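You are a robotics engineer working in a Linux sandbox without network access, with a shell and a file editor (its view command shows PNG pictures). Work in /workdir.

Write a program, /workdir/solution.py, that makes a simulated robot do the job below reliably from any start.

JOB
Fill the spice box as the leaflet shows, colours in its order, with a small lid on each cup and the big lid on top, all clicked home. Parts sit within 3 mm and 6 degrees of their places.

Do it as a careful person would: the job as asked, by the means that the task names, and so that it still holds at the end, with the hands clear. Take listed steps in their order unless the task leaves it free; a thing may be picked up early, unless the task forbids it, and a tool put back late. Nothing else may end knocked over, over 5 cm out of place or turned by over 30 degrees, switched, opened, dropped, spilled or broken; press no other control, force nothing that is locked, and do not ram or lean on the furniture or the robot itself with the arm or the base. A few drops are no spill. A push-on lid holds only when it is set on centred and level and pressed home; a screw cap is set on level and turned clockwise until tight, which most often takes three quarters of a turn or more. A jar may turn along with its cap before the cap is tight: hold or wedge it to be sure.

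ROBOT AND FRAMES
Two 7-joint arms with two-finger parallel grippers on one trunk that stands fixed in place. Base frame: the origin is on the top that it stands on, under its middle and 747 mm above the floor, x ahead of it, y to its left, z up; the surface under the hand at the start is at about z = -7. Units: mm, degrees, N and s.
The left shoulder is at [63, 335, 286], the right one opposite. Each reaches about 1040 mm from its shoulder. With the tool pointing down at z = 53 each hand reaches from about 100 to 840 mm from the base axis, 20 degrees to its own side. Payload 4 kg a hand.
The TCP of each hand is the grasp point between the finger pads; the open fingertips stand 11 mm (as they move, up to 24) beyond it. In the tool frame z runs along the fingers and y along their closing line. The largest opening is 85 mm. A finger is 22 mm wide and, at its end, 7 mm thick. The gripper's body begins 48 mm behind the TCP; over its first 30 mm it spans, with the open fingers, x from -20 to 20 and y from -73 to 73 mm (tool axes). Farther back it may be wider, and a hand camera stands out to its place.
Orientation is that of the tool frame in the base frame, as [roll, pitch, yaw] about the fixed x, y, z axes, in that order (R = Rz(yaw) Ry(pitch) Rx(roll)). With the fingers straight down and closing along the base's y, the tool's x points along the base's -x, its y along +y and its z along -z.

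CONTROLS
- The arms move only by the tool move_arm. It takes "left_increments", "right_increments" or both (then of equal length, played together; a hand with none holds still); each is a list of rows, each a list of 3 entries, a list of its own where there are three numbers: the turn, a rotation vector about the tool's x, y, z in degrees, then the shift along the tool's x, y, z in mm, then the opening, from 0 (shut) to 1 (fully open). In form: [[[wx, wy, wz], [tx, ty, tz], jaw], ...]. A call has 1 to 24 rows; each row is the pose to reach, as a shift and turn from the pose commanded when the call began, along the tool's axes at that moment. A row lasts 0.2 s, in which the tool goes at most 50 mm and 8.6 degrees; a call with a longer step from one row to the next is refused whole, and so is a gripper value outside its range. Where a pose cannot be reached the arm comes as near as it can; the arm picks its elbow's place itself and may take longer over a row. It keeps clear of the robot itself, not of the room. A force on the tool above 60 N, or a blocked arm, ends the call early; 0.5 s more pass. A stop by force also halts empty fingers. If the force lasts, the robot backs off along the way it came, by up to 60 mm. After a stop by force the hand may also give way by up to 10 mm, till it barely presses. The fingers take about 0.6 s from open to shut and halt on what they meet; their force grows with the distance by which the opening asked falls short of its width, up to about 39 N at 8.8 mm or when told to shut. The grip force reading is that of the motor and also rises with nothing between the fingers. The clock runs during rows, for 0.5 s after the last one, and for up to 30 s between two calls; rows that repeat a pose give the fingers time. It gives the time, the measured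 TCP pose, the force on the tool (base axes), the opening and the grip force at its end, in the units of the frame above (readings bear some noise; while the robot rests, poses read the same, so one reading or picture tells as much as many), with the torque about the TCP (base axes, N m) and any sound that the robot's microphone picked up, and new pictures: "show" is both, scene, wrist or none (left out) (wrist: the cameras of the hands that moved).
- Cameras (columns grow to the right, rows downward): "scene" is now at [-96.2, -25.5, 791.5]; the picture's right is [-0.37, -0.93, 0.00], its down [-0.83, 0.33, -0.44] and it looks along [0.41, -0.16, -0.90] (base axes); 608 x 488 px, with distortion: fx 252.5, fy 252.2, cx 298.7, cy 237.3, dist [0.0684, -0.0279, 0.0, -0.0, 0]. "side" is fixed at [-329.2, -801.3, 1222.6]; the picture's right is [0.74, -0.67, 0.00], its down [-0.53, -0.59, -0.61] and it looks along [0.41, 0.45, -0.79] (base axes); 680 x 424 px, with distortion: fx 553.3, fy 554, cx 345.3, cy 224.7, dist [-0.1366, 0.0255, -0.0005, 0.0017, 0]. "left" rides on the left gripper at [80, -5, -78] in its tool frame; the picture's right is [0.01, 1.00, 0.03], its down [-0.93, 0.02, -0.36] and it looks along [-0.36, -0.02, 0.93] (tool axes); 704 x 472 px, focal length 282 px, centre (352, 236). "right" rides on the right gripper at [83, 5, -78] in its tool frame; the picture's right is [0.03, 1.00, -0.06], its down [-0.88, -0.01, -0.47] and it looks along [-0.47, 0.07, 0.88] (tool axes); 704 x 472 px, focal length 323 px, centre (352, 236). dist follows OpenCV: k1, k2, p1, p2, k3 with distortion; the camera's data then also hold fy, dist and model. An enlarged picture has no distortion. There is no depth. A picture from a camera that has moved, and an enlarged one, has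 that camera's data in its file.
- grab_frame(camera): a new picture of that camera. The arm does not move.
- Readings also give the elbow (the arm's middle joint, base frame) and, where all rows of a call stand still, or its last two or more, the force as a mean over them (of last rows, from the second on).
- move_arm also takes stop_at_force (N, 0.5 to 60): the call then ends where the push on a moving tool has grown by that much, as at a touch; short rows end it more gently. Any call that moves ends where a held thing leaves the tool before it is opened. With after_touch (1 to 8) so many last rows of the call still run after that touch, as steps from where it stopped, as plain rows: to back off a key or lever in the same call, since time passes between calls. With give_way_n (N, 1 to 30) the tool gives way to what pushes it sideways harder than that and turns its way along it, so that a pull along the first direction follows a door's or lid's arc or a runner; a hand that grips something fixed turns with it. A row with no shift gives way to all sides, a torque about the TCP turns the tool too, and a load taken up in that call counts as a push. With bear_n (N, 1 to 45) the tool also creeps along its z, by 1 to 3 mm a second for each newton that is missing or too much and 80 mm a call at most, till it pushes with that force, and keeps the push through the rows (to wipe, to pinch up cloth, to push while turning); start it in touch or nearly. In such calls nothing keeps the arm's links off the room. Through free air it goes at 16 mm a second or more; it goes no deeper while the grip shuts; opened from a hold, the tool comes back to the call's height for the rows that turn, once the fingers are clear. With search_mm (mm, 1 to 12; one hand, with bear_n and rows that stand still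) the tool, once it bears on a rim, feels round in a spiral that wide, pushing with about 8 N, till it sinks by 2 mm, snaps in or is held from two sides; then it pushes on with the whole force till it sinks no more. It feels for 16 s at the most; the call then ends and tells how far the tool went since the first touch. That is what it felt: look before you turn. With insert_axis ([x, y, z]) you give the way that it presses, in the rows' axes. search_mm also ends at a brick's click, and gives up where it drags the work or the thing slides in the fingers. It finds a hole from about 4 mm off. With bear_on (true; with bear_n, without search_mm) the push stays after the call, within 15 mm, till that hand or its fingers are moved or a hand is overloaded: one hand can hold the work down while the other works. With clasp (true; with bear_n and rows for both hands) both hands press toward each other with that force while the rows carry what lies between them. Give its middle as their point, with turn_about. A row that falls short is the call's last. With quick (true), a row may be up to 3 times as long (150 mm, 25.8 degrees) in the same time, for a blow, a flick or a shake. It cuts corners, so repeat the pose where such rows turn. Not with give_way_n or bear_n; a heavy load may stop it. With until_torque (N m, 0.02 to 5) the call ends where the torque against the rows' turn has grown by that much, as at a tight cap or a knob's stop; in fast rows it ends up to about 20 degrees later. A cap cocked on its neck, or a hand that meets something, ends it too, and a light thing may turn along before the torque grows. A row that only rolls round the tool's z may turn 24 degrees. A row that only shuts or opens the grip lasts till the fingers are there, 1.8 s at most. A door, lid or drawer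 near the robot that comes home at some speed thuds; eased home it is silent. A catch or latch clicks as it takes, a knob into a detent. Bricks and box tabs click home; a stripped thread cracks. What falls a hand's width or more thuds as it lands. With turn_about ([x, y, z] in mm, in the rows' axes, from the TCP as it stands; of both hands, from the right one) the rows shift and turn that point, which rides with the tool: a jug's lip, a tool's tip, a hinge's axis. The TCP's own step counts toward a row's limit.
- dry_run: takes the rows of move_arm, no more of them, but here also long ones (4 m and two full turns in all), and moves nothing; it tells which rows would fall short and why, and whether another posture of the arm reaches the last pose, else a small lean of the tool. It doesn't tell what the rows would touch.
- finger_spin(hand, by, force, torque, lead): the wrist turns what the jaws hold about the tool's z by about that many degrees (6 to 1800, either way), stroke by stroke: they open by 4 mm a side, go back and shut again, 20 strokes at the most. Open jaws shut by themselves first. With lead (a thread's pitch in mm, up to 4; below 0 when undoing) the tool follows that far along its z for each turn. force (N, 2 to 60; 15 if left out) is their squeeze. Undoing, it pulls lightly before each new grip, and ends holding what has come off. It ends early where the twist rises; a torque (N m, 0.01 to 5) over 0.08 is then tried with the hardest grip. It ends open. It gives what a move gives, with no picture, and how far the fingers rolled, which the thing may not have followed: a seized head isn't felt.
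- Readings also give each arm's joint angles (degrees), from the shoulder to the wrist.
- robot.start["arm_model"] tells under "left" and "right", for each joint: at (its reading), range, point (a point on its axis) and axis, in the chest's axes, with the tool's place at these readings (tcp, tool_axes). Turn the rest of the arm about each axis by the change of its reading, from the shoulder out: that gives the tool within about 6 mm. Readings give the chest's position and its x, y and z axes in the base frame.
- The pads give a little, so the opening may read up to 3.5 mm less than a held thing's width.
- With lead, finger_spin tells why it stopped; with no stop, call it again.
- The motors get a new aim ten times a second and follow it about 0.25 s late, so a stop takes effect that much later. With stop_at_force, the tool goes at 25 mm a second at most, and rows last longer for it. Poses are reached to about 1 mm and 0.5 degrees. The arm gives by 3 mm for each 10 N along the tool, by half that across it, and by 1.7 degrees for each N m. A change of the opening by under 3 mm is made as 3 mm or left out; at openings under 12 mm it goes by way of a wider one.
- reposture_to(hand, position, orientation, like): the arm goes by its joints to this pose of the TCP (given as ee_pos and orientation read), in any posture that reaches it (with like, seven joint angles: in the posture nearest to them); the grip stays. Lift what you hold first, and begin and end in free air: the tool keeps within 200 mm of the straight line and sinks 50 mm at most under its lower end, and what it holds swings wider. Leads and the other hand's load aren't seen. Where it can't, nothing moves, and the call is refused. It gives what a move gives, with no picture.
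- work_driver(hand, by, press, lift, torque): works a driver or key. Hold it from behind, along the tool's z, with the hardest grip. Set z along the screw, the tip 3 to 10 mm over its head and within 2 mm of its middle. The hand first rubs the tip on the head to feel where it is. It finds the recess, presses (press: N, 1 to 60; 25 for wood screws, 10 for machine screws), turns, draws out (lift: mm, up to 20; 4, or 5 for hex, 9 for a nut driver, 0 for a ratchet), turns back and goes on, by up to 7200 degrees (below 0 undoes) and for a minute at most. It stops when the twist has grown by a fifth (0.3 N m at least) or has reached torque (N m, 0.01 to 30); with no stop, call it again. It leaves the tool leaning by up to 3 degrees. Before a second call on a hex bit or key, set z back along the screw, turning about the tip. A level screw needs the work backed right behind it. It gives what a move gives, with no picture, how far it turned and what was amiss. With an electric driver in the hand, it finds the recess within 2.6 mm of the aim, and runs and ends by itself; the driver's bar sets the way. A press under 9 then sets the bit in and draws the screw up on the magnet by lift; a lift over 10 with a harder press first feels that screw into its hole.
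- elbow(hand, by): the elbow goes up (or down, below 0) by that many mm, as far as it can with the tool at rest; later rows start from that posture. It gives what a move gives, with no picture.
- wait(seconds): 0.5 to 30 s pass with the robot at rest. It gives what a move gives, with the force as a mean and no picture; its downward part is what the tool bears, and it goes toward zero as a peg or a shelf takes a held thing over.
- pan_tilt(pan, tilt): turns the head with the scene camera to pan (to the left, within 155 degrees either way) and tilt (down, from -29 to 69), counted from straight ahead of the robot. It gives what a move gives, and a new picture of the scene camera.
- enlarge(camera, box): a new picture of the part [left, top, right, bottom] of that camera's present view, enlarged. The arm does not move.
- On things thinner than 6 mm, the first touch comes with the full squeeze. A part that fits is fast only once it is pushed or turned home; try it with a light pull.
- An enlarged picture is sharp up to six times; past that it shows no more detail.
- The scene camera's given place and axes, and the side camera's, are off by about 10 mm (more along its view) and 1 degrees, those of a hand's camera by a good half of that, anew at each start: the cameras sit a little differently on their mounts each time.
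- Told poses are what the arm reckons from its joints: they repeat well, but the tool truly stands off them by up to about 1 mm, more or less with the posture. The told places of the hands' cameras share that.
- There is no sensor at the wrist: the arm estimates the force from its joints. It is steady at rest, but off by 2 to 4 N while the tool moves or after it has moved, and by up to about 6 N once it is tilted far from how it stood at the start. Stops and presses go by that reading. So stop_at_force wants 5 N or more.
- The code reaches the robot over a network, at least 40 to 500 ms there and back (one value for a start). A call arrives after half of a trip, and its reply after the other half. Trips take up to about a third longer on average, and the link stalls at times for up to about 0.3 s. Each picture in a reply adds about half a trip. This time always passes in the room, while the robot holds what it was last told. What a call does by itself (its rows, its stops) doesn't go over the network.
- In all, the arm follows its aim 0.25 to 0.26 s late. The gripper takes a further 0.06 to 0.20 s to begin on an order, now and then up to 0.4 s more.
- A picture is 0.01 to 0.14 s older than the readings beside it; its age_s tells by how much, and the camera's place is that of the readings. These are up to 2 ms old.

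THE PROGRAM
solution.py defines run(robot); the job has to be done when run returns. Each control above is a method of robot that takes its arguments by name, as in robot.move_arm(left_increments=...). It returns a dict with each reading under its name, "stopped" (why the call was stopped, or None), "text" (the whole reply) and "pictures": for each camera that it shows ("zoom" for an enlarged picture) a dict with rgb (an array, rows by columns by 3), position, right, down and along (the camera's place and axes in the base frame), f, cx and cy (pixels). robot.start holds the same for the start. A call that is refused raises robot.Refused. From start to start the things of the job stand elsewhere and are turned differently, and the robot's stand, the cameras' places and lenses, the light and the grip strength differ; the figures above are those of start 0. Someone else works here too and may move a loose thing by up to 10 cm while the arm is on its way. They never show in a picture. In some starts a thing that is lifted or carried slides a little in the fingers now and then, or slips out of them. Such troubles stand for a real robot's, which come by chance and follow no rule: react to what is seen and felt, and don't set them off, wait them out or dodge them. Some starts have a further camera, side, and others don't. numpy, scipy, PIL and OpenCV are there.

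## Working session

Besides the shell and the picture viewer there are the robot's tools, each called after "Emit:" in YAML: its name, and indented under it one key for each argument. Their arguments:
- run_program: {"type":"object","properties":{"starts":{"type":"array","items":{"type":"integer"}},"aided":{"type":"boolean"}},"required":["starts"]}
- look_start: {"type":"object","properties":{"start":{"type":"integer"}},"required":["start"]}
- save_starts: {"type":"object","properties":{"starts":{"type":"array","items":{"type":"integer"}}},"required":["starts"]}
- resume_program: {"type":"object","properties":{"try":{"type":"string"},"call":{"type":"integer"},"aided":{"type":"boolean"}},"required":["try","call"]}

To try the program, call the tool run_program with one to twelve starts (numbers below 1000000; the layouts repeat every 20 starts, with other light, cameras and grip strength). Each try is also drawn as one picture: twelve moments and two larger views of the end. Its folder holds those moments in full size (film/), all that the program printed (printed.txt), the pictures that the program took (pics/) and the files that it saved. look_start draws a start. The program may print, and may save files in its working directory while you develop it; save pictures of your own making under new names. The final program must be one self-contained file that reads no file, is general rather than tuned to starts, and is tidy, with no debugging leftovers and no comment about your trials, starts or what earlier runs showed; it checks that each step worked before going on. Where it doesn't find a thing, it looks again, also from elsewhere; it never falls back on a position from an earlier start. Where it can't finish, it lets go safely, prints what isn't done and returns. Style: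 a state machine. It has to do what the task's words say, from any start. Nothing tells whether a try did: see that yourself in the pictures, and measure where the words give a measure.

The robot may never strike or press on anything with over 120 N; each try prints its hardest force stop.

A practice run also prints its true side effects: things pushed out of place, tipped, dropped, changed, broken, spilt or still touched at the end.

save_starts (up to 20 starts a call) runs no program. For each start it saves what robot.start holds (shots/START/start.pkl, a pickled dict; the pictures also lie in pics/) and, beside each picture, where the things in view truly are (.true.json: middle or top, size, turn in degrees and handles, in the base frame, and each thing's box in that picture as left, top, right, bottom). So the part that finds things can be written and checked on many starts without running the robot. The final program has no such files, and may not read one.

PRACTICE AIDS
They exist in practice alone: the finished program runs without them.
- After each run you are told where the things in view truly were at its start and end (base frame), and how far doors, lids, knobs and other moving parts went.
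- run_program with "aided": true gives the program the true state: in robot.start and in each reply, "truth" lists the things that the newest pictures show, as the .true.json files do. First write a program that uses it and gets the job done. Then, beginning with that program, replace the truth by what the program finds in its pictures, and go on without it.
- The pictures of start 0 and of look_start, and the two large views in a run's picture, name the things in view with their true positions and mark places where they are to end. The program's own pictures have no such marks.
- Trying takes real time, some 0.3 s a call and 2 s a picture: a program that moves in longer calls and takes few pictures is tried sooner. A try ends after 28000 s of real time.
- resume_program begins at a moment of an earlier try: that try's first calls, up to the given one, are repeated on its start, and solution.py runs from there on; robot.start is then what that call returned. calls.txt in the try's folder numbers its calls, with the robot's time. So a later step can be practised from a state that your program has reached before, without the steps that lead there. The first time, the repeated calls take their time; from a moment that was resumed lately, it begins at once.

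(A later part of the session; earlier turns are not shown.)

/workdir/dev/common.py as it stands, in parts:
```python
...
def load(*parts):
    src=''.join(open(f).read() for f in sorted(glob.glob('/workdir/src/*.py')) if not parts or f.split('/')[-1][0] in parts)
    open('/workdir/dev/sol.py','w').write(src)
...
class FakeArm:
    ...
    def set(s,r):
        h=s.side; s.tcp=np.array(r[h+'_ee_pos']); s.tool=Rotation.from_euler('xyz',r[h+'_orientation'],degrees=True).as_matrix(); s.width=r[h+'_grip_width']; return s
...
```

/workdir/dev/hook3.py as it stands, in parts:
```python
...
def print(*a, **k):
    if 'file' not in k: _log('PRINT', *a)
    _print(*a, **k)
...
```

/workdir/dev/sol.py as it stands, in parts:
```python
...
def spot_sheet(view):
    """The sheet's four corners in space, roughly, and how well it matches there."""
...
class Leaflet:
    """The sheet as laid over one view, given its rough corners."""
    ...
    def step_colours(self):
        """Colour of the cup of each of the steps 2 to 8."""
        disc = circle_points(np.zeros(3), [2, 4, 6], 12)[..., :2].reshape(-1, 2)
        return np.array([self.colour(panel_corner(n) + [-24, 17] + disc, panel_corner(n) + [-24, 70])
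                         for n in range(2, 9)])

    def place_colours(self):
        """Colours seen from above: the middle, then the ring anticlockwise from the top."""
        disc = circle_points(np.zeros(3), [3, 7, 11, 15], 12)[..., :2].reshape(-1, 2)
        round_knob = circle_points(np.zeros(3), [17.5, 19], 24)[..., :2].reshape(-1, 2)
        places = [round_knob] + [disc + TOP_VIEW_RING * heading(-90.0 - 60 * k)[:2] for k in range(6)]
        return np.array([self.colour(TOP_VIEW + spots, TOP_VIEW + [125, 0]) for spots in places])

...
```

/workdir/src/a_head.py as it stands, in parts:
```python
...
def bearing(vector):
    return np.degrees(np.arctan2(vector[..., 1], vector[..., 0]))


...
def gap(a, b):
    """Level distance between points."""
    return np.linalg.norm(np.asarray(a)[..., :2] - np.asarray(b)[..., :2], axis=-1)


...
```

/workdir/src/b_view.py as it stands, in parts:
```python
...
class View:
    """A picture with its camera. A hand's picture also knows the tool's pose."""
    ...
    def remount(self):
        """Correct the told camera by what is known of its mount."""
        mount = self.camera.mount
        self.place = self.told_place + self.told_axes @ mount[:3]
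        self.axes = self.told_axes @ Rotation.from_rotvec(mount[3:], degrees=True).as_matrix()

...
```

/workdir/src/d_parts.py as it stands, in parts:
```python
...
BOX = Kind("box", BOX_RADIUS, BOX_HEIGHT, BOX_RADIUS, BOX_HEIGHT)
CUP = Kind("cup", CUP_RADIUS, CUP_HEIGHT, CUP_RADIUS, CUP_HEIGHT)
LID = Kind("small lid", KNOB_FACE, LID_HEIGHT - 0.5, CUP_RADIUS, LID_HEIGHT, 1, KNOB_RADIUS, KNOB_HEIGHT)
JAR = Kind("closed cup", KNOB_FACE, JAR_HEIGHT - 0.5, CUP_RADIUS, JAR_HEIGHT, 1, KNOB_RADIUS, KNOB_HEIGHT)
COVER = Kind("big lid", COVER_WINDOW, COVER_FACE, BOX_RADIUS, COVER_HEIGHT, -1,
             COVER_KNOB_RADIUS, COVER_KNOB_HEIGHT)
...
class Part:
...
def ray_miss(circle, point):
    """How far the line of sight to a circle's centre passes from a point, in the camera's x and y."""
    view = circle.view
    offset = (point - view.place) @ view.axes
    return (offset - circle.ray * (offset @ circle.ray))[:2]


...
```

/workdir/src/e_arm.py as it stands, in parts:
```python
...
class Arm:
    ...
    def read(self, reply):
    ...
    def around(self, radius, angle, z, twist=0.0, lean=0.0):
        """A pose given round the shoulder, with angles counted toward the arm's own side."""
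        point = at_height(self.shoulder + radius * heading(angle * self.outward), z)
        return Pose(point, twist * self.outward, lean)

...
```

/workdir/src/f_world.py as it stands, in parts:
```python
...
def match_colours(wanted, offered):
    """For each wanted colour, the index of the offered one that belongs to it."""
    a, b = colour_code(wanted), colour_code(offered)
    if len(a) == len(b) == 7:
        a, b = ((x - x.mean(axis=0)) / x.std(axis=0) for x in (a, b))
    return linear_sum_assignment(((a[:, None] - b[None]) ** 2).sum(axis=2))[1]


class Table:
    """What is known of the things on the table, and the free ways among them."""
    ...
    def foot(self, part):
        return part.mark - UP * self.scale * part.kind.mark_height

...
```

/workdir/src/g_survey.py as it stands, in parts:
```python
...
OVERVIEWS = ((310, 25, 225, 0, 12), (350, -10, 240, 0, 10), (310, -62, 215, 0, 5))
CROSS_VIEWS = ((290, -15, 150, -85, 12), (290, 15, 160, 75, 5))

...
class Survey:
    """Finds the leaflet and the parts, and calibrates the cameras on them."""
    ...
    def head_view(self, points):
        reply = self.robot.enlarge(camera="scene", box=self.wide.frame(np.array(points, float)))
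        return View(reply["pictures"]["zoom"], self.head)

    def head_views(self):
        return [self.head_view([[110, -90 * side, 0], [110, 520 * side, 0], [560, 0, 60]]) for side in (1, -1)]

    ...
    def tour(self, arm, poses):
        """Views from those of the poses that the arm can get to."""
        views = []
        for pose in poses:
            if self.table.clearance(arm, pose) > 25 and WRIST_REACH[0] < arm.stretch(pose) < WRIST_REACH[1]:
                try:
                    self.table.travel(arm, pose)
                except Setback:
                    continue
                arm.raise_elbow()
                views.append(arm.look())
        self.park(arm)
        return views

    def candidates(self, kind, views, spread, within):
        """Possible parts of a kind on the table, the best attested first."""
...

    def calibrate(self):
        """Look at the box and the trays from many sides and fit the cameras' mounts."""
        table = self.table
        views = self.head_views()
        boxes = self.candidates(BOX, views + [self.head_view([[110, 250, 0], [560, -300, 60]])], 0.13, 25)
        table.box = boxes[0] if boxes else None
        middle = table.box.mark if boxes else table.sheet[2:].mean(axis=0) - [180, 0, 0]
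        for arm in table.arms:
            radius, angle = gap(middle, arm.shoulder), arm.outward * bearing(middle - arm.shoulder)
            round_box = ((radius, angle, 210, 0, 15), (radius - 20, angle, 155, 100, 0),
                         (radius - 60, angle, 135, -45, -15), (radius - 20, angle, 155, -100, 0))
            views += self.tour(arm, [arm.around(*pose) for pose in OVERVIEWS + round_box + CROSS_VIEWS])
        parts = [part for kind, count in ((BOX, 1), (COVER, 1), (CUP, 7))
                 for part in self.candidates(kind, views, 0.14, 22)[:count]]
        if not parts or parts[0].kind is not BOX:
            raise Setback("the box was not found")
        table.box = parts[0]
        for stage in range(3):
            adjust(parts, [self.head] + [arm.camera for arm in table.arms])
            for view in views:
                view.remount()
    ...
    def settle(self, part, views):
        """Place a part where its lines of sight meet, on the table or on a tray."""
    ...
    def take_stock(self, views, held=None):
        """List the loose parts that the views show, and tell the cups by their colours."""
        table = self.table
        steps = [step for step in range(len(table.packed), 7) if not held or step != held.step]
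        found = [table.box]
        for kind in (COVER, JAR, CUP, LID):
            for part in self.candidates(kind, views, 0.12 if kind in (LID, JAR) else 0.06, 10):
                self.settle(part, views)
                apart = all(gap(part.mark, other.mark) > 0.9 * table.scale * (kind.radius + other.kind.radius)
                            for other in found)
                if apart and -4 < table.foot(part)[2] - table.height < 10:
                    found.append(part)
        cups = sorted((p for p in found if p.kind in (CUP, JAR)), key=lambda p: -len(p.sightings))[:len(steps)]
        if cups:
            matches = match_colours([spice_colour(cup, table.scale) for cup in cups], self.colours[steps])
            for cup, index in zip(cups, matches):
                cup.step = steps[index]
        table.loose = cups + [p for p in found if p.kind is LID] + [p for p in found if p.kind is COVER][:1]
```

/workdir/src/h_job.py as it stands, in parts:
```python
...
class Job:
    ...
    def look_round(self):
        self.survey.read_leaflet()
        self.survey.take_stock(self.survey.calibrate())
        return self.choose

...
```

```bash
cd /workdir && cat src/c_leaflet.py dev/hook.py dev/hook2.py dev/hook3.py dev/build.sh dev/common.py dev/tr.py dev/mont.py
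```

```text
# ----------------------------------------------------------------- leaflet

# The printed layout, in thousandths of the sheet's width from its top left corner.
SHEET = np.array([1000.0, 707.0])
SHEET_CORNERS = SHEET * [[0, 0], [1, 0], [1, 1], [0, 1]]
PANEL_COLUMNS, PANEL_ROWS = (20, 260, 500, 740, 980), (71, 277, 484, 690)
TOP_VIEW, TOP_VIEW_RING = np.array([800.0, 601.0]), 52.0
SHEET_WIDTH, SHEET_LEAN = 420.0, 30.0


def panel_corner(number):
    """Top right corner of the panel of a numbered step."""
    row, column = divmod(number - 1, 4)
    return np.array([PANEL_COLUMNS[column + 1], PANEL_ROWS[row]])


def sheet_pattern():
    """How dark the sheet is printed, whatever the colours' order."""
    ink = np.zeros(SHEET[::-1].astype(int), np.float32)
    for number in range(1, 10):
        x, y = panel_corner(number).tolist()
        cv2.rectangle(ink, (x - 240, y), (x, y + 206), 0.3, 3)
        cv2.rectangle(ink, (x - 235, y + 4), (x - 218, y + 37), 0.55, -1)
        cv2.rectangle(ink, (x - (130 if 1 < number < 9 else 66), y + 3), (x - 3, y + 44), 0.12, -1)
        if number < 9:
            cv2.ellipse(ink, (x - 24, y + 22), (15, 19), 0, 0, 360, 0.5, -1)
        drop, radius = (128, 66) if number in (3, 9) else (126, 70)
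        cv2.ellipse(ink, (x - 120, y + drop), (radius - 1, radius + 2), 0, 0, 360, 0.25, -1)
    cv2.rectangle(ink, (260, 484), (620, 690), 0.3, 3)
    cv2.rectangle(ink, (620, 484), (980, 690), 0.3, 3)
    cv2.ellipse(ink, (440, 592), (86, 90), 0, 0, 360, 0.45, -1)
    cv2.circle(ink, tuple(TOP_VIEW.astype(int).tolist()), 82, 0.45, -1)
    cv2.rectangle(ink, (32, 14), (376, 57), 0.4, -1)
    cv2.rectangle(ink, (626, 490), (817, 510), 0.35, -1)
    return ink


def band_pass(image, fine, coarse):
    return cv2.GaussianBlur(image, (0, 0), fine) - cv2.GaussianBlur(image, (0, 0), coarse)


def ink_of(grey, width):
    """Darkness of marks up to that many pixels wide against what surrounds them."""
    paper = cv2.morphologyEx(grey, cv2.MORPH_CLOSE, np.ones((width, width), np.uint8))
    return (paper - grey) / (paper + 10.0)


def transformed(matrix, points):
    points = np.asarray(points, float)
    return cv2.perspectiveTransform(points.reshape(-1, 1, 2), matrix).reshape(points.shape)


def spot_sheet(view):
    """The sheet's four corners in space, roughly, and how well it matches there."""
    shrink = 8
    pattern = band_pass(sheet_pattern(), shrink, 60)[::shrink, ::shrink]
    cell = shrink * SHEET_WIDTH / SHEET[0]
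    across, height = np.meshgrid(np.arange(-620, 620, cell), np.arange(380, -80, -cell))
    grey = cv2.GaussianBlur(view.rgb.mean(axis=2), (0, 0), 0.8)
    best, corners = 0.0, None
    for yaw, distance in product(range(-24, 25, 3), range(390, 671, 35)):
        rise = heading(yaw) * np.sin(np.radians(SHEET_LEAN)) + UP * np.cos(np.radians(SHEET_LEAN))
        plane = [distance, 0, 0] + across[..., None] * heading(yaw - 90) + height[..., None] * rise
        ink = band_pass(ink_of(view.sample(grey, plane), 25), 0.8, 60 / shrink)
        _, score, _, (x, y) = cv2.minMaxLoc(cv2.matchTemplate(ink, pattern, cv2.TM_CCOEFF_NORMED))
        if score > best:
            best = score
            corners = plane[y, x] + SHEET_CORNERS * cell / shrink @ [heading(yaw - 90), -rise]
    return corners, best


class Leaflet:
    """The sheet as laid over one view, given its rough corners."""

    def __init__(self, view, corners):
        self.view = view
        self.to_picture = cv2.getPerspectiveTransform(
            SHEET_CORNERS.astype(np.float32), view.project(corners).astype(np.float32))
        pattern, grey = sheet_pattern(), view.rgb.mean(axis=2)
        criteria = (cv2.TERM_CRITERIA_COUNT | cv2.TERM_CRITERIA_EPS, 40, 1e-5)
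        for blur, shrink in ((14, 4), (7, 4), (3, 2)):
            flat = cv2.warpPerspective(grey, self.to_picture, pattern.shape[::-1],
                                       flags=cv2.INTER_LINEAR | cv2.WARP_INVERSE_MAP)
            images = [np.ascontiguousarray(band_pass(image, blur, 6 * blur)[::shrink, ::shrink])
                      for image in (pattern, ink_of(flat, 191))]
            self.match, warp = cv2.findTransformECC(
                *images, np.eye(3, dtype=np.float32), cv2.MOTION_HOMOGRAPHY, criteria, None, 1)
            grow = np.diag([shrink, shrink, 1.0])
            self.to_picture = self.to_picture @ grow @ warp @ np.linalg.inv(grow)

    def colour(self, spots, paper):
        """Median colour at spots of the sheet, relative to a bare place on it."""
        patch = np.array(list(product(range(-3, 4), repeat=2)))
        medians = []
        for points in (spots, paper + 4 * patch):
            pixels = transformed(self.to_picture, points)[None].astype(np.float32)
            medians.append(np.median(cv2.remap(self.view.rgb, pixels, None, cv2.INTER_LINEAR)[0], axis=0))
        return medians[0] / np.maximum(medians[1], 1.0)

    def step_colours(self):
        """Colour of the cup of each of the steps 2 to 8."""
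        disc = circle_points(np.zeros(3), [2, 4, 6], 12)[..., :2].reshape(-1, 2)
        return np.array([self.colour(panel_corner(n) + [-24, 17] + disc, panel_corner(n) + [-24, 70])
                         for n in range(2, 9)])

    def place_colours(self):
        """Colours seen from above: the middle, then the ring anticlockwise from the top."""
        disc = circle_points(np.zeros(3), [3, 7, 11, 15], 12)[..., :2].reshape(-1, 2)
        round_knob = circle_points(np.zeros(3), [17.5, 19], 24)[..., :2].reshape(-1, 2)
        places = [round_knob] + [disc + TOP_VIEW_RING * heading(-90.0 - 60 * k)[:2] for k in range(6)]
        return np.array([self.colour(TOP_VIEW + spots, TOP_VIEW + [125, 0]) for spots in places])

    def corners(self, table):
        """The corners in space, given that the lower edge rests on the table."""
        view = self.view
        lens = np.array([[view.f, 0, view.middle[0]], [0, view.f, view.middle[1]], [0, 0, 1]])
        rays = np.column_stack([SHEET_CORNERS, np.ones(4)]) @ (view.axes @ np.linalg.solve(lens, self.to_picture)).T
        return view.place + rays * (table - view.place[2]) / rays[2:, 2].mean()




# ======================= development logging only =======================
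import pickle as _pk, traceback as _tb, time as _time
np.set_printoptions(precision=2, suppress=True, linewidth=200)
_LOG = open('log.txt', 'w'); _N = [0]; _TR = {'t': []}; _META = []
def _log(*a): print(f'[{_N[0]}]', *a, file=_LOG, flush=True)
class _Spy:
    def __init__(s, r): s._r = r; s.start = r.start; s.Refused = r.Refused; s.last = r.start; _TR['t'] = r.start.get('truth', [])
    def __getattr__(s, n):
        f = getattr(s._r, n)
        def g(**k):
            r = f(**k); _N[0] += 1
            if n == 'dry_run':
                if 'fall short' in r['text']: _log('   DRY', r['text'][:260])
                return r
            if 'left_ee_pos' in r: s.last = r
            if r.get('pictures'):
                if 'truth' in r: _TR['t'] = r['truth']
                _META.append((_N[0], n, k.get('camera'), {c: dict(p, rgb=cv2.imencode('.png', p['rgb'])[1]) for c, p in r['pictures'].items()},
                              {a: b for a, b in s.last.items() if a not in ('pictures', 'truth', 'text')}, r.get('truth'), _TR.get('state')))
            ex = [x[:150] for x in r['text'].split('\n') if not x.startswith(('left_', 'right_', 'time_s', 'chest', 'head ')) and 'joints allow' not in x and 'its own' not in x]
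            if n in ('move_arm', 'elbow', 'reposture_to'):
                h = k.get('hand') or ('left' if 'left_increments' in k else 'right')
                _log('      .', n[:4], h[0], len(k.get(h + '_increments', [])), r['time_s'], r[h + '_ee_pos'], 'F', r[h + '_contact_force'], 'w', r[h + '_grip_width'], 'J', [int(x) for x in r[h + '_joint angles']], ' '.join(ex).replace('the force on the tool changed by as much as was asked', 'TOUCH').split('; the commanded')[0])
            return r
        return g
def _near(p, d=20):
    return [(t['name'][:9], t['centre'][:2], t['foot_top_z'], t['tilt']) for t in _TR['t'] if gap(t['centre'], p) < d]
def _wrap(cls, name, before=None, after=None):
    if not hasattr(cls, name): return
    f = getattr(cls, name)
    def g(self, *a, **k):
        c = before(self, *a, **k) if before else None
        r = f(self, *a, **k)
        if after: after(self, r, c, *a, **k)
        return r
    g.__name__ = name
    setattr(cls, name, g)
def _state(n):
    def b(s, *a, **k): _TR['state'] = n; _log('STATE', n)
    return b
_STATES = 'clear_view look_round recover choose pick close_cup pack relay close_box check_box search finish give_up put_aside'.split()
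for _n in _STATES: _wrap(Job, _n, _state(_n))
def _stock(s, r, c, *a, **k):
    t = s.table
    _log('scale', round(t.scale * 175, 1), 'table', round(t.height, 1), 'places', t.places, 'box', t.box.mark, 'mounts', [x.camera.mount for x in t.arms])
    for p in t.loose: _log('   part', p.kind.name, p.step, p.mark, len(p.sightings), _near(p.mark))
_wrap(Survey, 'take_stock', None, _stock)
_wrap(Job, 'choose', None, lambda s, r, c: _log('  plan', s.arm.side, s.lean, s.part.kind.name, s.part.mark, s.then.__name__))
_wrap(Job, 'locate', lambda s, p: p.mark.copy(), lambda s, r, c, p: _log('  locate', p.kind.name, 'was', c, 'now', p.mark, 'r %.2f sup %.2f/%.2f con %.2f' % (s.last.radius / s.table.scale, s.last.support, s.last.visible, s.last.contrast), _near(p.mark)))
def _insp(s, r, c):
    a = s.arm; m = a.tcp + a.tool @ a.load.mark
    _log('  inhand', a.load.part.kind.name, m, _near(m, 12))
_wrap(Job, 'inspect', None, _insp)
_wrap(Job, 'pinch_for', None, lambda s, r, c, f: _log('  aim tcp', r - PINCH * s.axes[:, 2], 'foot', f))
_run = run
_print = print
def print(*a, **k):
    if 'file' not in k: _log('PRINT', *a)
    _print(*a, **k)
def run(robot):
    t = _time.time()
    try: _run(_Spy(robot))
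    except Exception: _log(_tb.format_exc()); raise
    finally:
        _log('real', _time.time() - t, 'cpu', _time.process_time()); _pk.dump(_META, open('meta.pkl', 'wb'))
#!/bin/bash
cd /workdir
if [ "$1" = final ]; then cat src/*.py > solution.py; else cat src/*.py dev/hook.py dev/hook2.py dev/hook3.py > solution.py; fi
python3 -m py_compile solution.py && wc -l solution.py
import sys,pickle,glob,json,time,types
sys.path.insert(0,'/workdir/dev')
from mont import mont
def load(*parts):
    src=''.join(open(f).read() for f in sorted(glob.glob('/workdir/src/*.py')) if not parts or f.split('/')[-1][0] in parts)
    open('/workdir/dev/sol.py','w').write(src)
load()
from sol import *
np.set_printoptions(precision=2,suppress=True,linewidth=170)
class FakeArm:
    def __init__(s,h): s.mount=np.zeros(6); s.side=h
    def set(s,r):
        h=s.side; s.tcp=np.array(r[h+'_ee_pos']); s.tool=Rotation.from_euler('xyz',r[h+'_orientation'],degrees=True).as_matrix(); s.width=r[h+'_grip_width']; return s
def draw(v,cs,im=None,col=(0,255,0)):
    if im is None: im=(v.rgb[...,::-1]*(0.6+0.4*v.free[...,None])+(1-v.free[...,None])*[40,0,0]).astype('u1').copy()
    for c in cs:
        p=v.project(circle_points(c.centre,c.radius)[:,0])
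        for q in p[::3]: cv2.circle(im,(int(round(q[0])),int(round(q[1]))),1,col,-1)
        cv2.putText(im,'%.2f'%c.support,tuple(int(x) for x in p[0]),0,0.45,col,1)
    return im
import json,pickle,glob
def truth(s):
    out=[]
    for f in sorted(glob.glob(f'shots/{s}/pics/*.true.json')):
        for t in json.load(open(f))['things']:
            if not any(o['name']==t['name'] and o['centre']==t['centre'] for o in out): out.append(t)
    return out
if __name__=='__main__':
  for s in range(20):
    d=pickle.load(open(f'shots/{s}/start.pkl','rb'))
    T=truth(s)
    print(s,len(T),d['left_ee_pos'],d['left_orientation'],d['right_ee_pos'],d['right_orientation'],d['head pan, tilt'],list(d['pictures']), [ (p['f'],p['rgb'].shape) for p in d['pictures'].values()])
    for t in T: print('    ',t['name'],t['centre'],t['size'],t['foot_top_z'],t['yaw'],t['tilt'])
import cv2,numpy as np,sys
def mont(ims,cols,w=470,out='pics/m.png',labels=None):
    h=int(w*472/704)
    ims=[cv2.resize(i,(w,h),interpolation=cv2.INTER_AREA) for i in ims]
    if labels:
        for i,l in zip(ims,labels): cv2.putText(i,str(l),(4,14),0,0.5,(0,255,255),1)
    while len(ims)%cols: ims.append(np.zeros_like(ims[0]))
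    cv2.imwrite(out,np.vstack([np.hstack(ims[r:r+cols]) for r in range(0,len(ims),cols)]))
if __name__=='__main__':
    fs=sys.argv[3:]
    mont([cv2.imread(f) for f in fs],int(sys.argv[1]),int(sys.argv[2]),labels=[f.split('/')[-1] for f in fs])
```

View /workdir/start0/pics/000_scene.png

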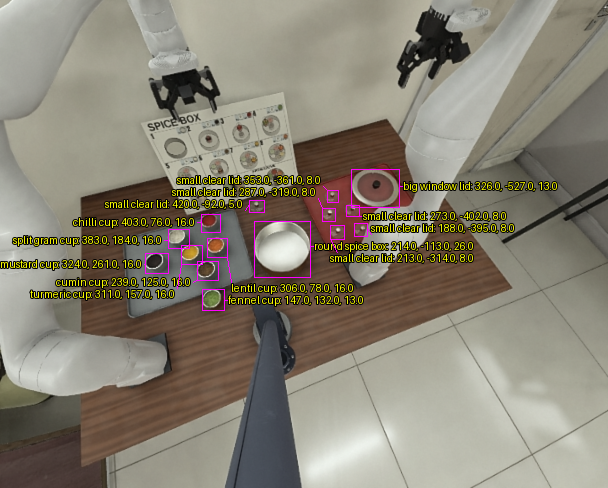

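```bash
cd /workdir && ls runs/007_start0 runs/007_start0/pics && python3 dev/mont.py 4 470 runs/007_start0/pics/*.png && nproc && free -g
```

```text
runs/007_start0:
calls.txt
film
film.png
log.txt
meta.pkl
pics
printed.txt
solution.py

runs/007_start0/pics:
000_left.json
000_left.png
000_right.json
000_right.png
000_scene.json
000_scene.png
000_side.json
000_side.png
005_scene.json
005_scene.png
006_zoom.json
006_zoom.png
007_zoom.json
007_zoom.png
008_zoom.json
008_zoom.png
009_zoom.json
009_zoom.png
010_zoom.json
010_zoom.png
014_left.json
014_left.png
017_left.json
017_left.png
021_left.json
021_left.png
024_left.json
024_left.png
028_left.json
028_left.png
032_left.json
032_left.png
036_left.json
036_left.png
040_left.json
040_left.png
057_right.json
057_right.png
060_right.json
060_right.png
064_right.json
064_right.png
067_right.json
067_right.png
071_right.json
071_right.png
076_right.json
076_right.png
080_right.json
080_right.png
083_right.json
083_right.png
2
               total        used        free      shared  buff/cache   available
Mem:               3           0           3           0           0           3
Swap:              0           0           0
```

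```bash
cd /workdir && python3 dev/mont.py 4 400 runs/007_start0/pics/00[89]_zoom.png runs/007_start0/pics/0[1-9]*.png
```

```text
(no output)
```

View /workdir/pics/m.png

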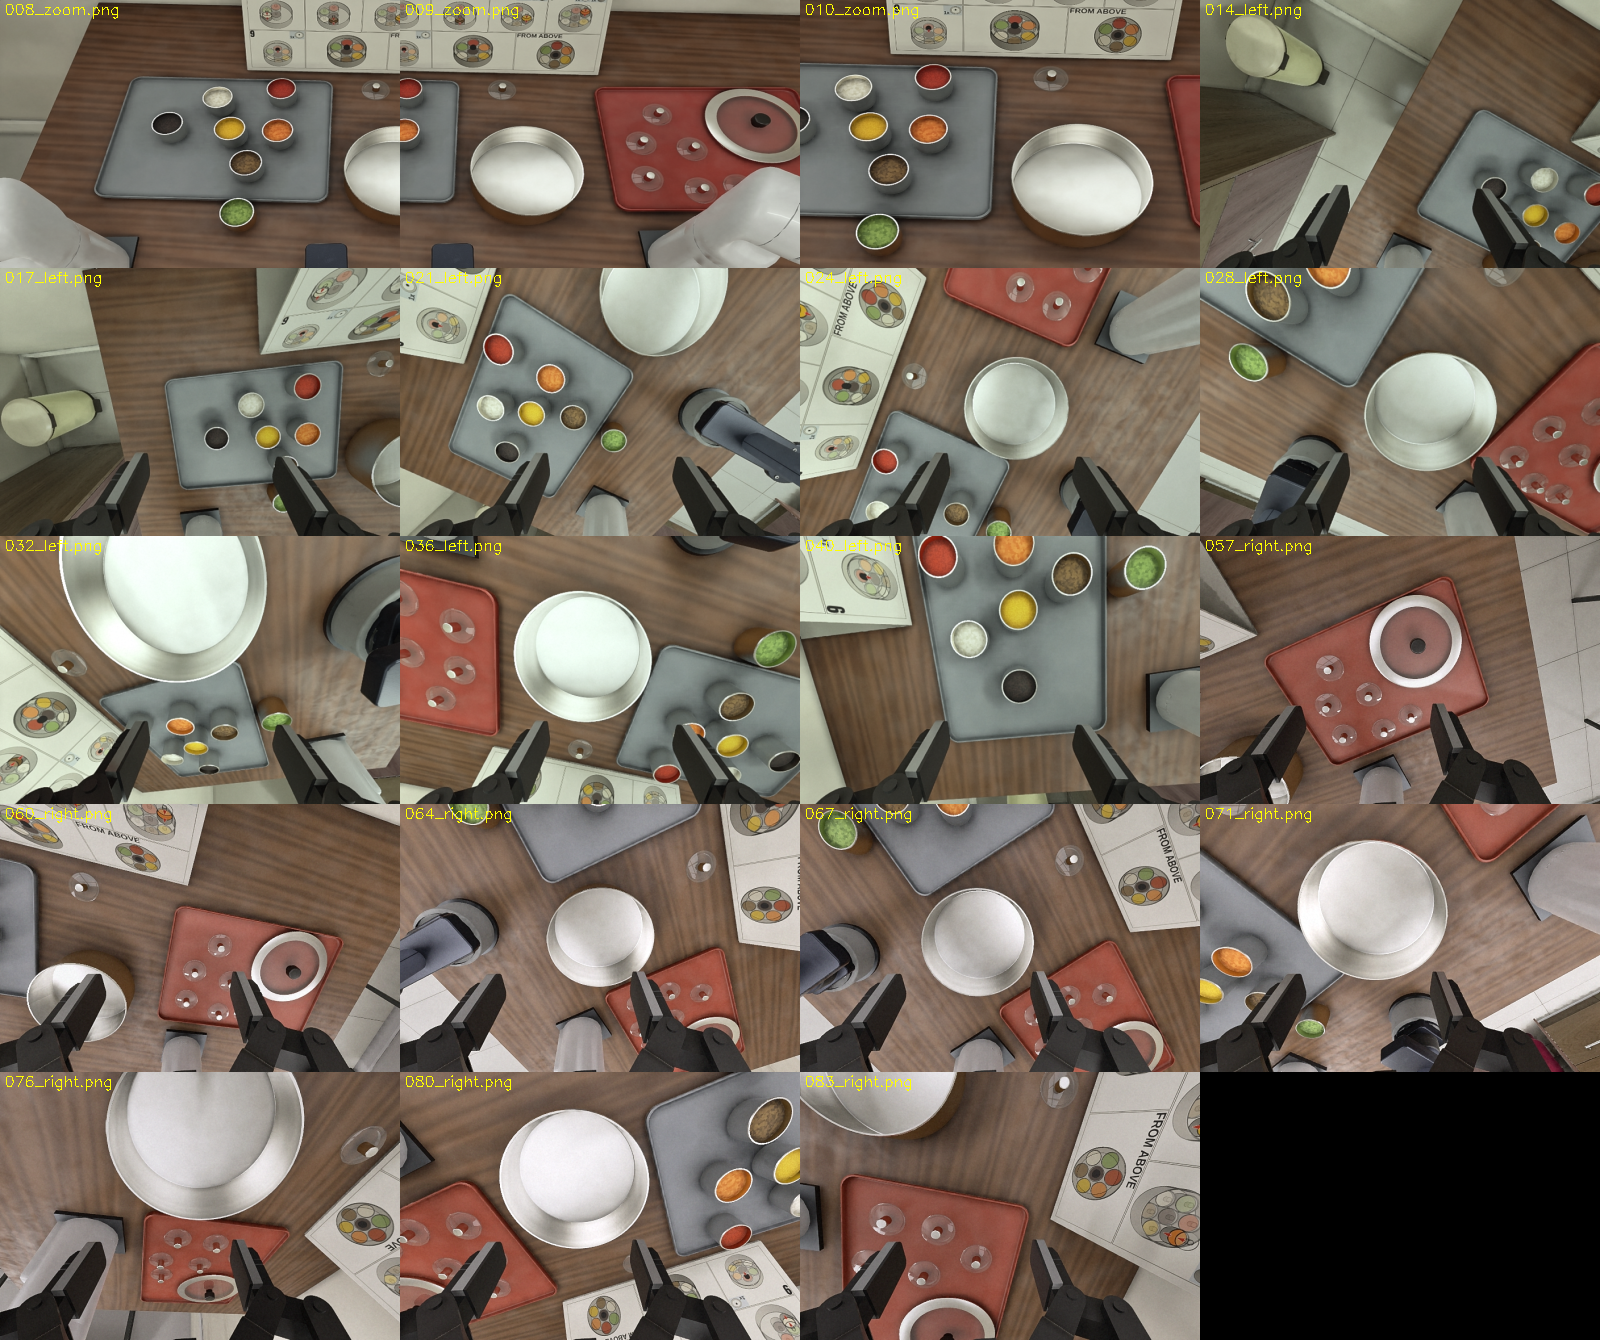

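```bash
cd /workdir && python3 - <<'E'
import re
s=open('src/g_survey.py').read()
old=s[s.index('    def calibrate(self):'):s.index('        parts = [part for kind, count')]
new='''    def look_from_all_sides(self):
        """Views of the box and the trays, varied enough to calibrate the cameras."""
        table = self.table
        views = self.head_views()
        boxes = self.candidates(BOX, views + [self.head_view([[110, 250, 0], [560, -300, 60]])], 0.13, 25)
        table.box = boxes[0] if boxes else None
        middle = table.box.mark if boxes else table.sheet[2:].mean(axis=0) - [180, 0, 0]
        for arm in table.arms:
            radius, angle = gap(middle, arm.shoulder), arm.outward * bearing(middle - arm.shoulder)
            round_box = ((radius, angle, 210, 0, 15), (radius - 20, angle, 155, 100, 0),
                         (radius - 60, angle, 135, -45, -15), (radius - 20, angle, 155, -100, 0))
            views += self.tour(arm, [arm.around(*pose) for pose in OVERVIEWS + round_box + CROSS_VIEWS])
        return views

    def calibrate(self, views):
        """Fit the cameras' mounts, the kit's scale and the table's height."""
        table = self.table
'''
s=s.replace(old,new).replace('''- 90
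        return views
''','''- 90
''')
s=s.replace("CROSS_VIEWS = ((290, -15, 150, -85, 12), (290, 15, 160, 75, 5))","CROSS_VIEWS = ((290, -15, 150, -85, 12), (290, 15, 160, 75, 5))")
open('src/g_survey.py','w').write(s)
s=open('src/h_job.py').read()
s=s.replace("        self.survey.take_stock(self.survey.calibrate())\n","        views = self.survey.look_from_all_sides()\n        self.survey.calibrate(views)\n        self.survey.take_stock(views)\n")
open('src/h_job.py','w').write(s)
E
cat >> dev/common.py <<'E'

class Run:
    """Offline access to a run's pictures."""
    def __init__(s, folder):
        import re
        s.folder=folder; s.meta=pickle.load(open(folder+'/meta.pkl','rb'))
        start=pickle.load(open('/workdir/shots/0/start.pkl','rb'))
        s.robot=types.SimpleNamespace(start=start,Refused=KeyError)
        s.arms={h:Arm(s.robot,h) for h in ('left','right')}
        s.table=Table(list(s.arms.values())); s.survey=Survey(s.robot,s.table)
        s.cams={'scene':s.survey.head,**{h:a.camera for h,a in s.arms.items()}}
    def view(s,i):
        n,call,cam,pics,rd,truth,state=s.meta[i]
        name,p=list(pics.items())[0]
        cam=cam or name
        p=dict(p,rgb=cv2.imdecode(p['rgb'],1))
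        v=View(p,s.cams[cam],None if cam=='scene' else FakeArm(cam).set(rd))
        v.n,v.call,v.cam,v.truth,v.state,v.rd=n,call,cam,truth,state,rd
        return v
    def at(s,n): return s.view([m[0] for m in s.meta].index(n))
    def first_views(s): return [s.view(i) for i,m in enumerate(s.meta) if m[6]=='look_round']
    def truth(s):
        out=[]
        for m in s.meta:
            if m[6]=='look_round':
                for t in m[5] or []:
                    if not any(o['name']==t['name'] and gap(o['centre'],t['centre'])<3 for o in out): out.append(t)
        return out
    def leaflet(s):
        V=s.first_views(); sv=s.survey
        corners,match=spot_sheet(V[1]); sv.leaflet=Leaflet(V[2],corners); sv.colours=sv.leaflet.step_colours()
        s.table.places=match_colours(sv.colours,sv.leaflet.place_colours()).tolist(); s.table.sheet=sv.leaflet.corners(s.table.height)
        return V[3:5]+V[6:]
    def calibrated(s,fresh=False):
        import os
        f=s.folder+'/cal.pkl'
        views=s.leaflet(); t=s.table
        if os.path.exists(f) and not fresh:
            m,t.scale,t.height,t.sheet,mark,t.ring_turn=pickle.load(open(f,'rb')); t.box=Part(BOX,mark)
            for c in m: s.cams[c].mount=m[c]
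            for v in views: v.remount()
        else:
            s.survey.calibrate(views)
            pickle.dump(({c:x.mount for c,x in s.cams.items()},t.scale,t.height,t.sheet,t.box.mark,t.ring_turn),open(f,'wb'))
        return views
E
cat > dev/t6.py <<'E'
from common import *
R=Run(sys.argv[1]); views=R.calibrated(); sv=R.survey; T=R.truth()
for kind in (JAR,LID):
    for p in sv.candidates(kind,views,0.12,10):
        n=len(p.sightings); m=p.mark.copy(); sv.settle(p,views)
        print(kind.name,n,m,'->',len(p.sightings),p.mark,R.table.foot(p)[2]-R.table.height,[t['name'] for t in T if gap(t['centre'],p.mark)<3])
E
time python3 dev/t6.py runs/007_start0
```

```text
closed cup 3 [395.66 -87.48  53.9 ] -> 11 [420.54 -91.85  15.88] -35.020927472588085 ['small clear lid']
closed cup 2 [ 342.33 -323.04   53.9 ] -> 7 [ 352.73 -360.24   19.26] -31.644598085240062 ['small clear lid']
closed cup 1 [ 199.48 -300.12   53.9 ] -> 1 [ 199.58 -300.21   53.63] 2.729999999999997 []
closed cup 1 [ 217.09 -381.65   53.9 ] -> 1 [ 216.85 -381.75   53.63] 2.729999999999997 []
closed cup 1 [ 239.76 -309.6    53.9 ] -> 1 [ 239.55 -309.65   53.63] 2.729999999999997 []
closed cup 1 [ 209.36 -405.28   53.9 ] -> 1 [ 209.19 -405.19   53.63] 2.729999999999997 []
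closed cup 1 [ 350.99 -337.22   53.9 ] -> 1 [ 350.99 -337.4    53.63] 2.729999999999997 []
closed cup 1 [ 356.81 -375.19   53.9 ] -> 1 [ 356.79 -375.09   53.63] 2.729999999999997 []
closed cup 1 [ 426.34 -111.88   53.9 ] -> 1 [ 426.28 -111.73   53.63] 2.729999999999997 []
closed cup 1 [ 285.91 -412.24   53.9 ] -> 1 [ 285.81 -412.17   53.63] 2.729999999999997 []
closed cup 1 [ 270.96 -304.83   53.9 ] -> 1 [ 271.09 -304.94   53.63] 2.729999999999997 []
closed cup 1 [ 282.79 -373.21   53.9 ] -> 1 [ 282.72 -373.43   53.63] 2.729999999999997 []
closed cup 1 [ 298.39 -338.03   53.9 ] -> 1 [ 298.31 -337.9    53.63] 2.729999999999997 []
closed cup 1 [ 306.7  -314.16   53.9 ] -> 1 [ 306.56 -314.2    53.63] 2.729999999999997 []
closed cup 1 [ 231.61 -333.45   53.9 ] -> 1 [ 231.46 -333.3    53.63] 2.729999999999997 []
closed cup 1 [ 294.96 -301.74   53.9 ] -> 1 [ 294.91 -301.87   53.63] 2.729999999999997 []
closed cup 1 [ 217.24 -294.7    53.9 ] -> 1 [ 217.21 -294.84   53.63] 2.729999999999997 []
closed cup 1 [ 333.21 -344.34   53.9 ] -> 1 [ 333.36 -344.47   53.63] 2.729999999999997 []
closed cup 1 [425.86 -50.77  53.9 ] -> 1 [425.83 -51.07  53.63] 2.729999999999997 []
closed cup 1 [ 365.24 -351.28   53.9 ] -> 1 [ 365.15 -351.36   53.63] 2.729999999999997 []
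closed cup 1 [ 214.19 -462.27   53.9 ] -> 1 [ 214.02 -462.25   53.63] 2.729999999999997 []
small lid 10 [418.45 -91.74  19.3 ] -> 11 [420.54 -91.85  15.87] -0.4256083552920735 ['small clear lid']
small lid 9 [ 212.74 -313.99   19.3 ] -> 9 [ 212.81 -314.16   19.08] 2.7799436454488635 ['small clear lid']
small lid 8 [ 287.58 -319.     19.3 ] -> 8 [ 287.61 -319.11   19.12] 2.824313406330173 ['small clear lid']
small lid 7 [ 352.75 -360.29   19.3 ] -> 7 [ 352.82 -360.49   19.01] 2.717564609001471 ['small clear lid']
small lid 4 [ 273.48 -402.03   19.3 ] -> 5 [ 273.44 -402.06   19.01] 2.7120210434056276 ['small clear lid']
small lid 3 [ 187.83 -394.25   19.3 ] -> 5 [ 187.61 -394.37   18.94] 2.647981432583844 ['small clear lid']
small lid 2 [ 193.02 -457.57   19.3 ] -> 2 [ 192.91 -457.96   18.9 ] 2.6049057394954573 ['small clear lid']
real	0m34.851s
user	0m32.171s
sys	0m3.395s
```

```bash
cd /workdir && python3 - <<'E'
s=open('src/g_survey.py').read()
old=s[s.index('        found = [table.box]'):s.index('        cups = sorted((p for p in found')]
new='''        offered = [part for kind in (COVER, JAR, CUP, LID)
                   for part in self.candidates(kind, views, 0.12 if kind in (LID, JAR) else 0.06, 10)]
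        for part in offered:
            self.settle(part, views)
        found = [table.box]
        for part in sorted(offered, key=lambda p: -len(p.sightings) * (2 if p.kind is JAR else 1) + 1.5 * (p.kind is JAR)):
            apart = all(gap(part.mark, other.mark) > 0.9 * table.scale * (part.kind.radius + other.kind.radius)
                        for other in found)
            own = [c for c in part.sightings if all(np.linalg.norm(ray_miss(c, other.mark)) > 4 for other in found)]
            if apart and own and -4 < table.foot(part)[2] - table.height < 10:
                found.append(part)
'''
s=s.replace(old,new)
s=s.replace("(290, 15, 160, 75, 5))","(300, 15, 160, 60, 5))")
open('src/g_survey.py','w').write(s)
E
dev/build.sh
```

```text
1268 solution.py
```

Emit:
run_program:
  starts: [0]
  aided: true

```text
start 0: the program ran to its end; ended at 489 s after 349 calls; force stops 0; side effects: none; picture: runs/008_start0/film.png
truly, at the start (base frame, mm): round spice box middle [214.0, -113.0, 26.0], turned 100.0 degrees; mustard cup middle [324.0, 261.0, 16.0], turned 170.0 degrees; chilli cup middle [403.0, 76.0, 16.0], turned 169.0 degrees; fennel cup middle [147.0, 132.0, 13.0], turned 126.0 degrees; split gram cup middle [383.0, 184.0, 16.0], turned 46.0 degrees; cumin cup middle [239.0, 125.0, 16.0], turned 36.0 degrees; turmeric cup middle [311.0, 157.0, 16.0], turned 103.0 degrees; lentil cup middle [306.0, 78.0, 16.0], turned -102.0 degrees; small clear lid middle [213.0, -314.0, 8.0], turned 95.0 degrees; small clear lid middle [287.0, -319.0, 8.0], turned -92.0 degrees; small clear lid middle [420.0, -92.0, 5.0], turned 89.0 degrees; small clear lid middle [188.0, -395.0, 8.0], turned -49.0 degrees; small clear lid middle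 [273.0, -402.0, 8.0], turned 65.0 degrees; small clear lid middle [353.0, -361.0, 8.0], turned -150.0 degrees; small clear lid middle [193.0, -458.0, 8.0], turned -17.0 degrees; big window lid middle [326.0, -527.0, 13.0], turned 109.0 degrees
truly, at the end (base frame, mm): round spice box middle [214.0, -113.0, 26.0], turned 100.0 degrees; mustard cup middle [214.0, -113.0, 16.0], turned 113.0 degrees; chilli cup middle [268.0, -116.0, 16.0], turned 140.0 degrees; fennel cup middle [243.0, -66.0, 16.0], turned 102.0 degrees; split gram cup middle [190.0, -64.0, 16.0], turned 53.0 degrees; cumin cup middle [161.0, -110.0, 16.0], turned 33.0 degrees; turmeric cup middle [185.0, -158.0, 16.0], turned 94.0 degrees; lentil cup middle [240.0, -160.0, 16.0], turned -118.0 degrees; small clear lid middle [268.0, -116.0, 43.0], turned 60.0 degrees; small clear lid middle [243.0, -66.0, 43.0], turned -39.0 degrees; small clear lid middle [214.0, -113.0, 43.0], turned 67.0 degrees; small clear lid middle [240.0, -160.0, 43.0], turned 21.0 degrees; small clear lid middle [185.0, -158.0, 43.0], turned 152.0 degrees; small clear lid middle [190.0, -64.0, 43.0], turned -79.0 degrees; small clear lid middle [161.0, -110.0, 43.0], turned 123.0 degrees; big window lid middle [214.0, -113.0, 70.0], turned -160.0 degrees
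done
```

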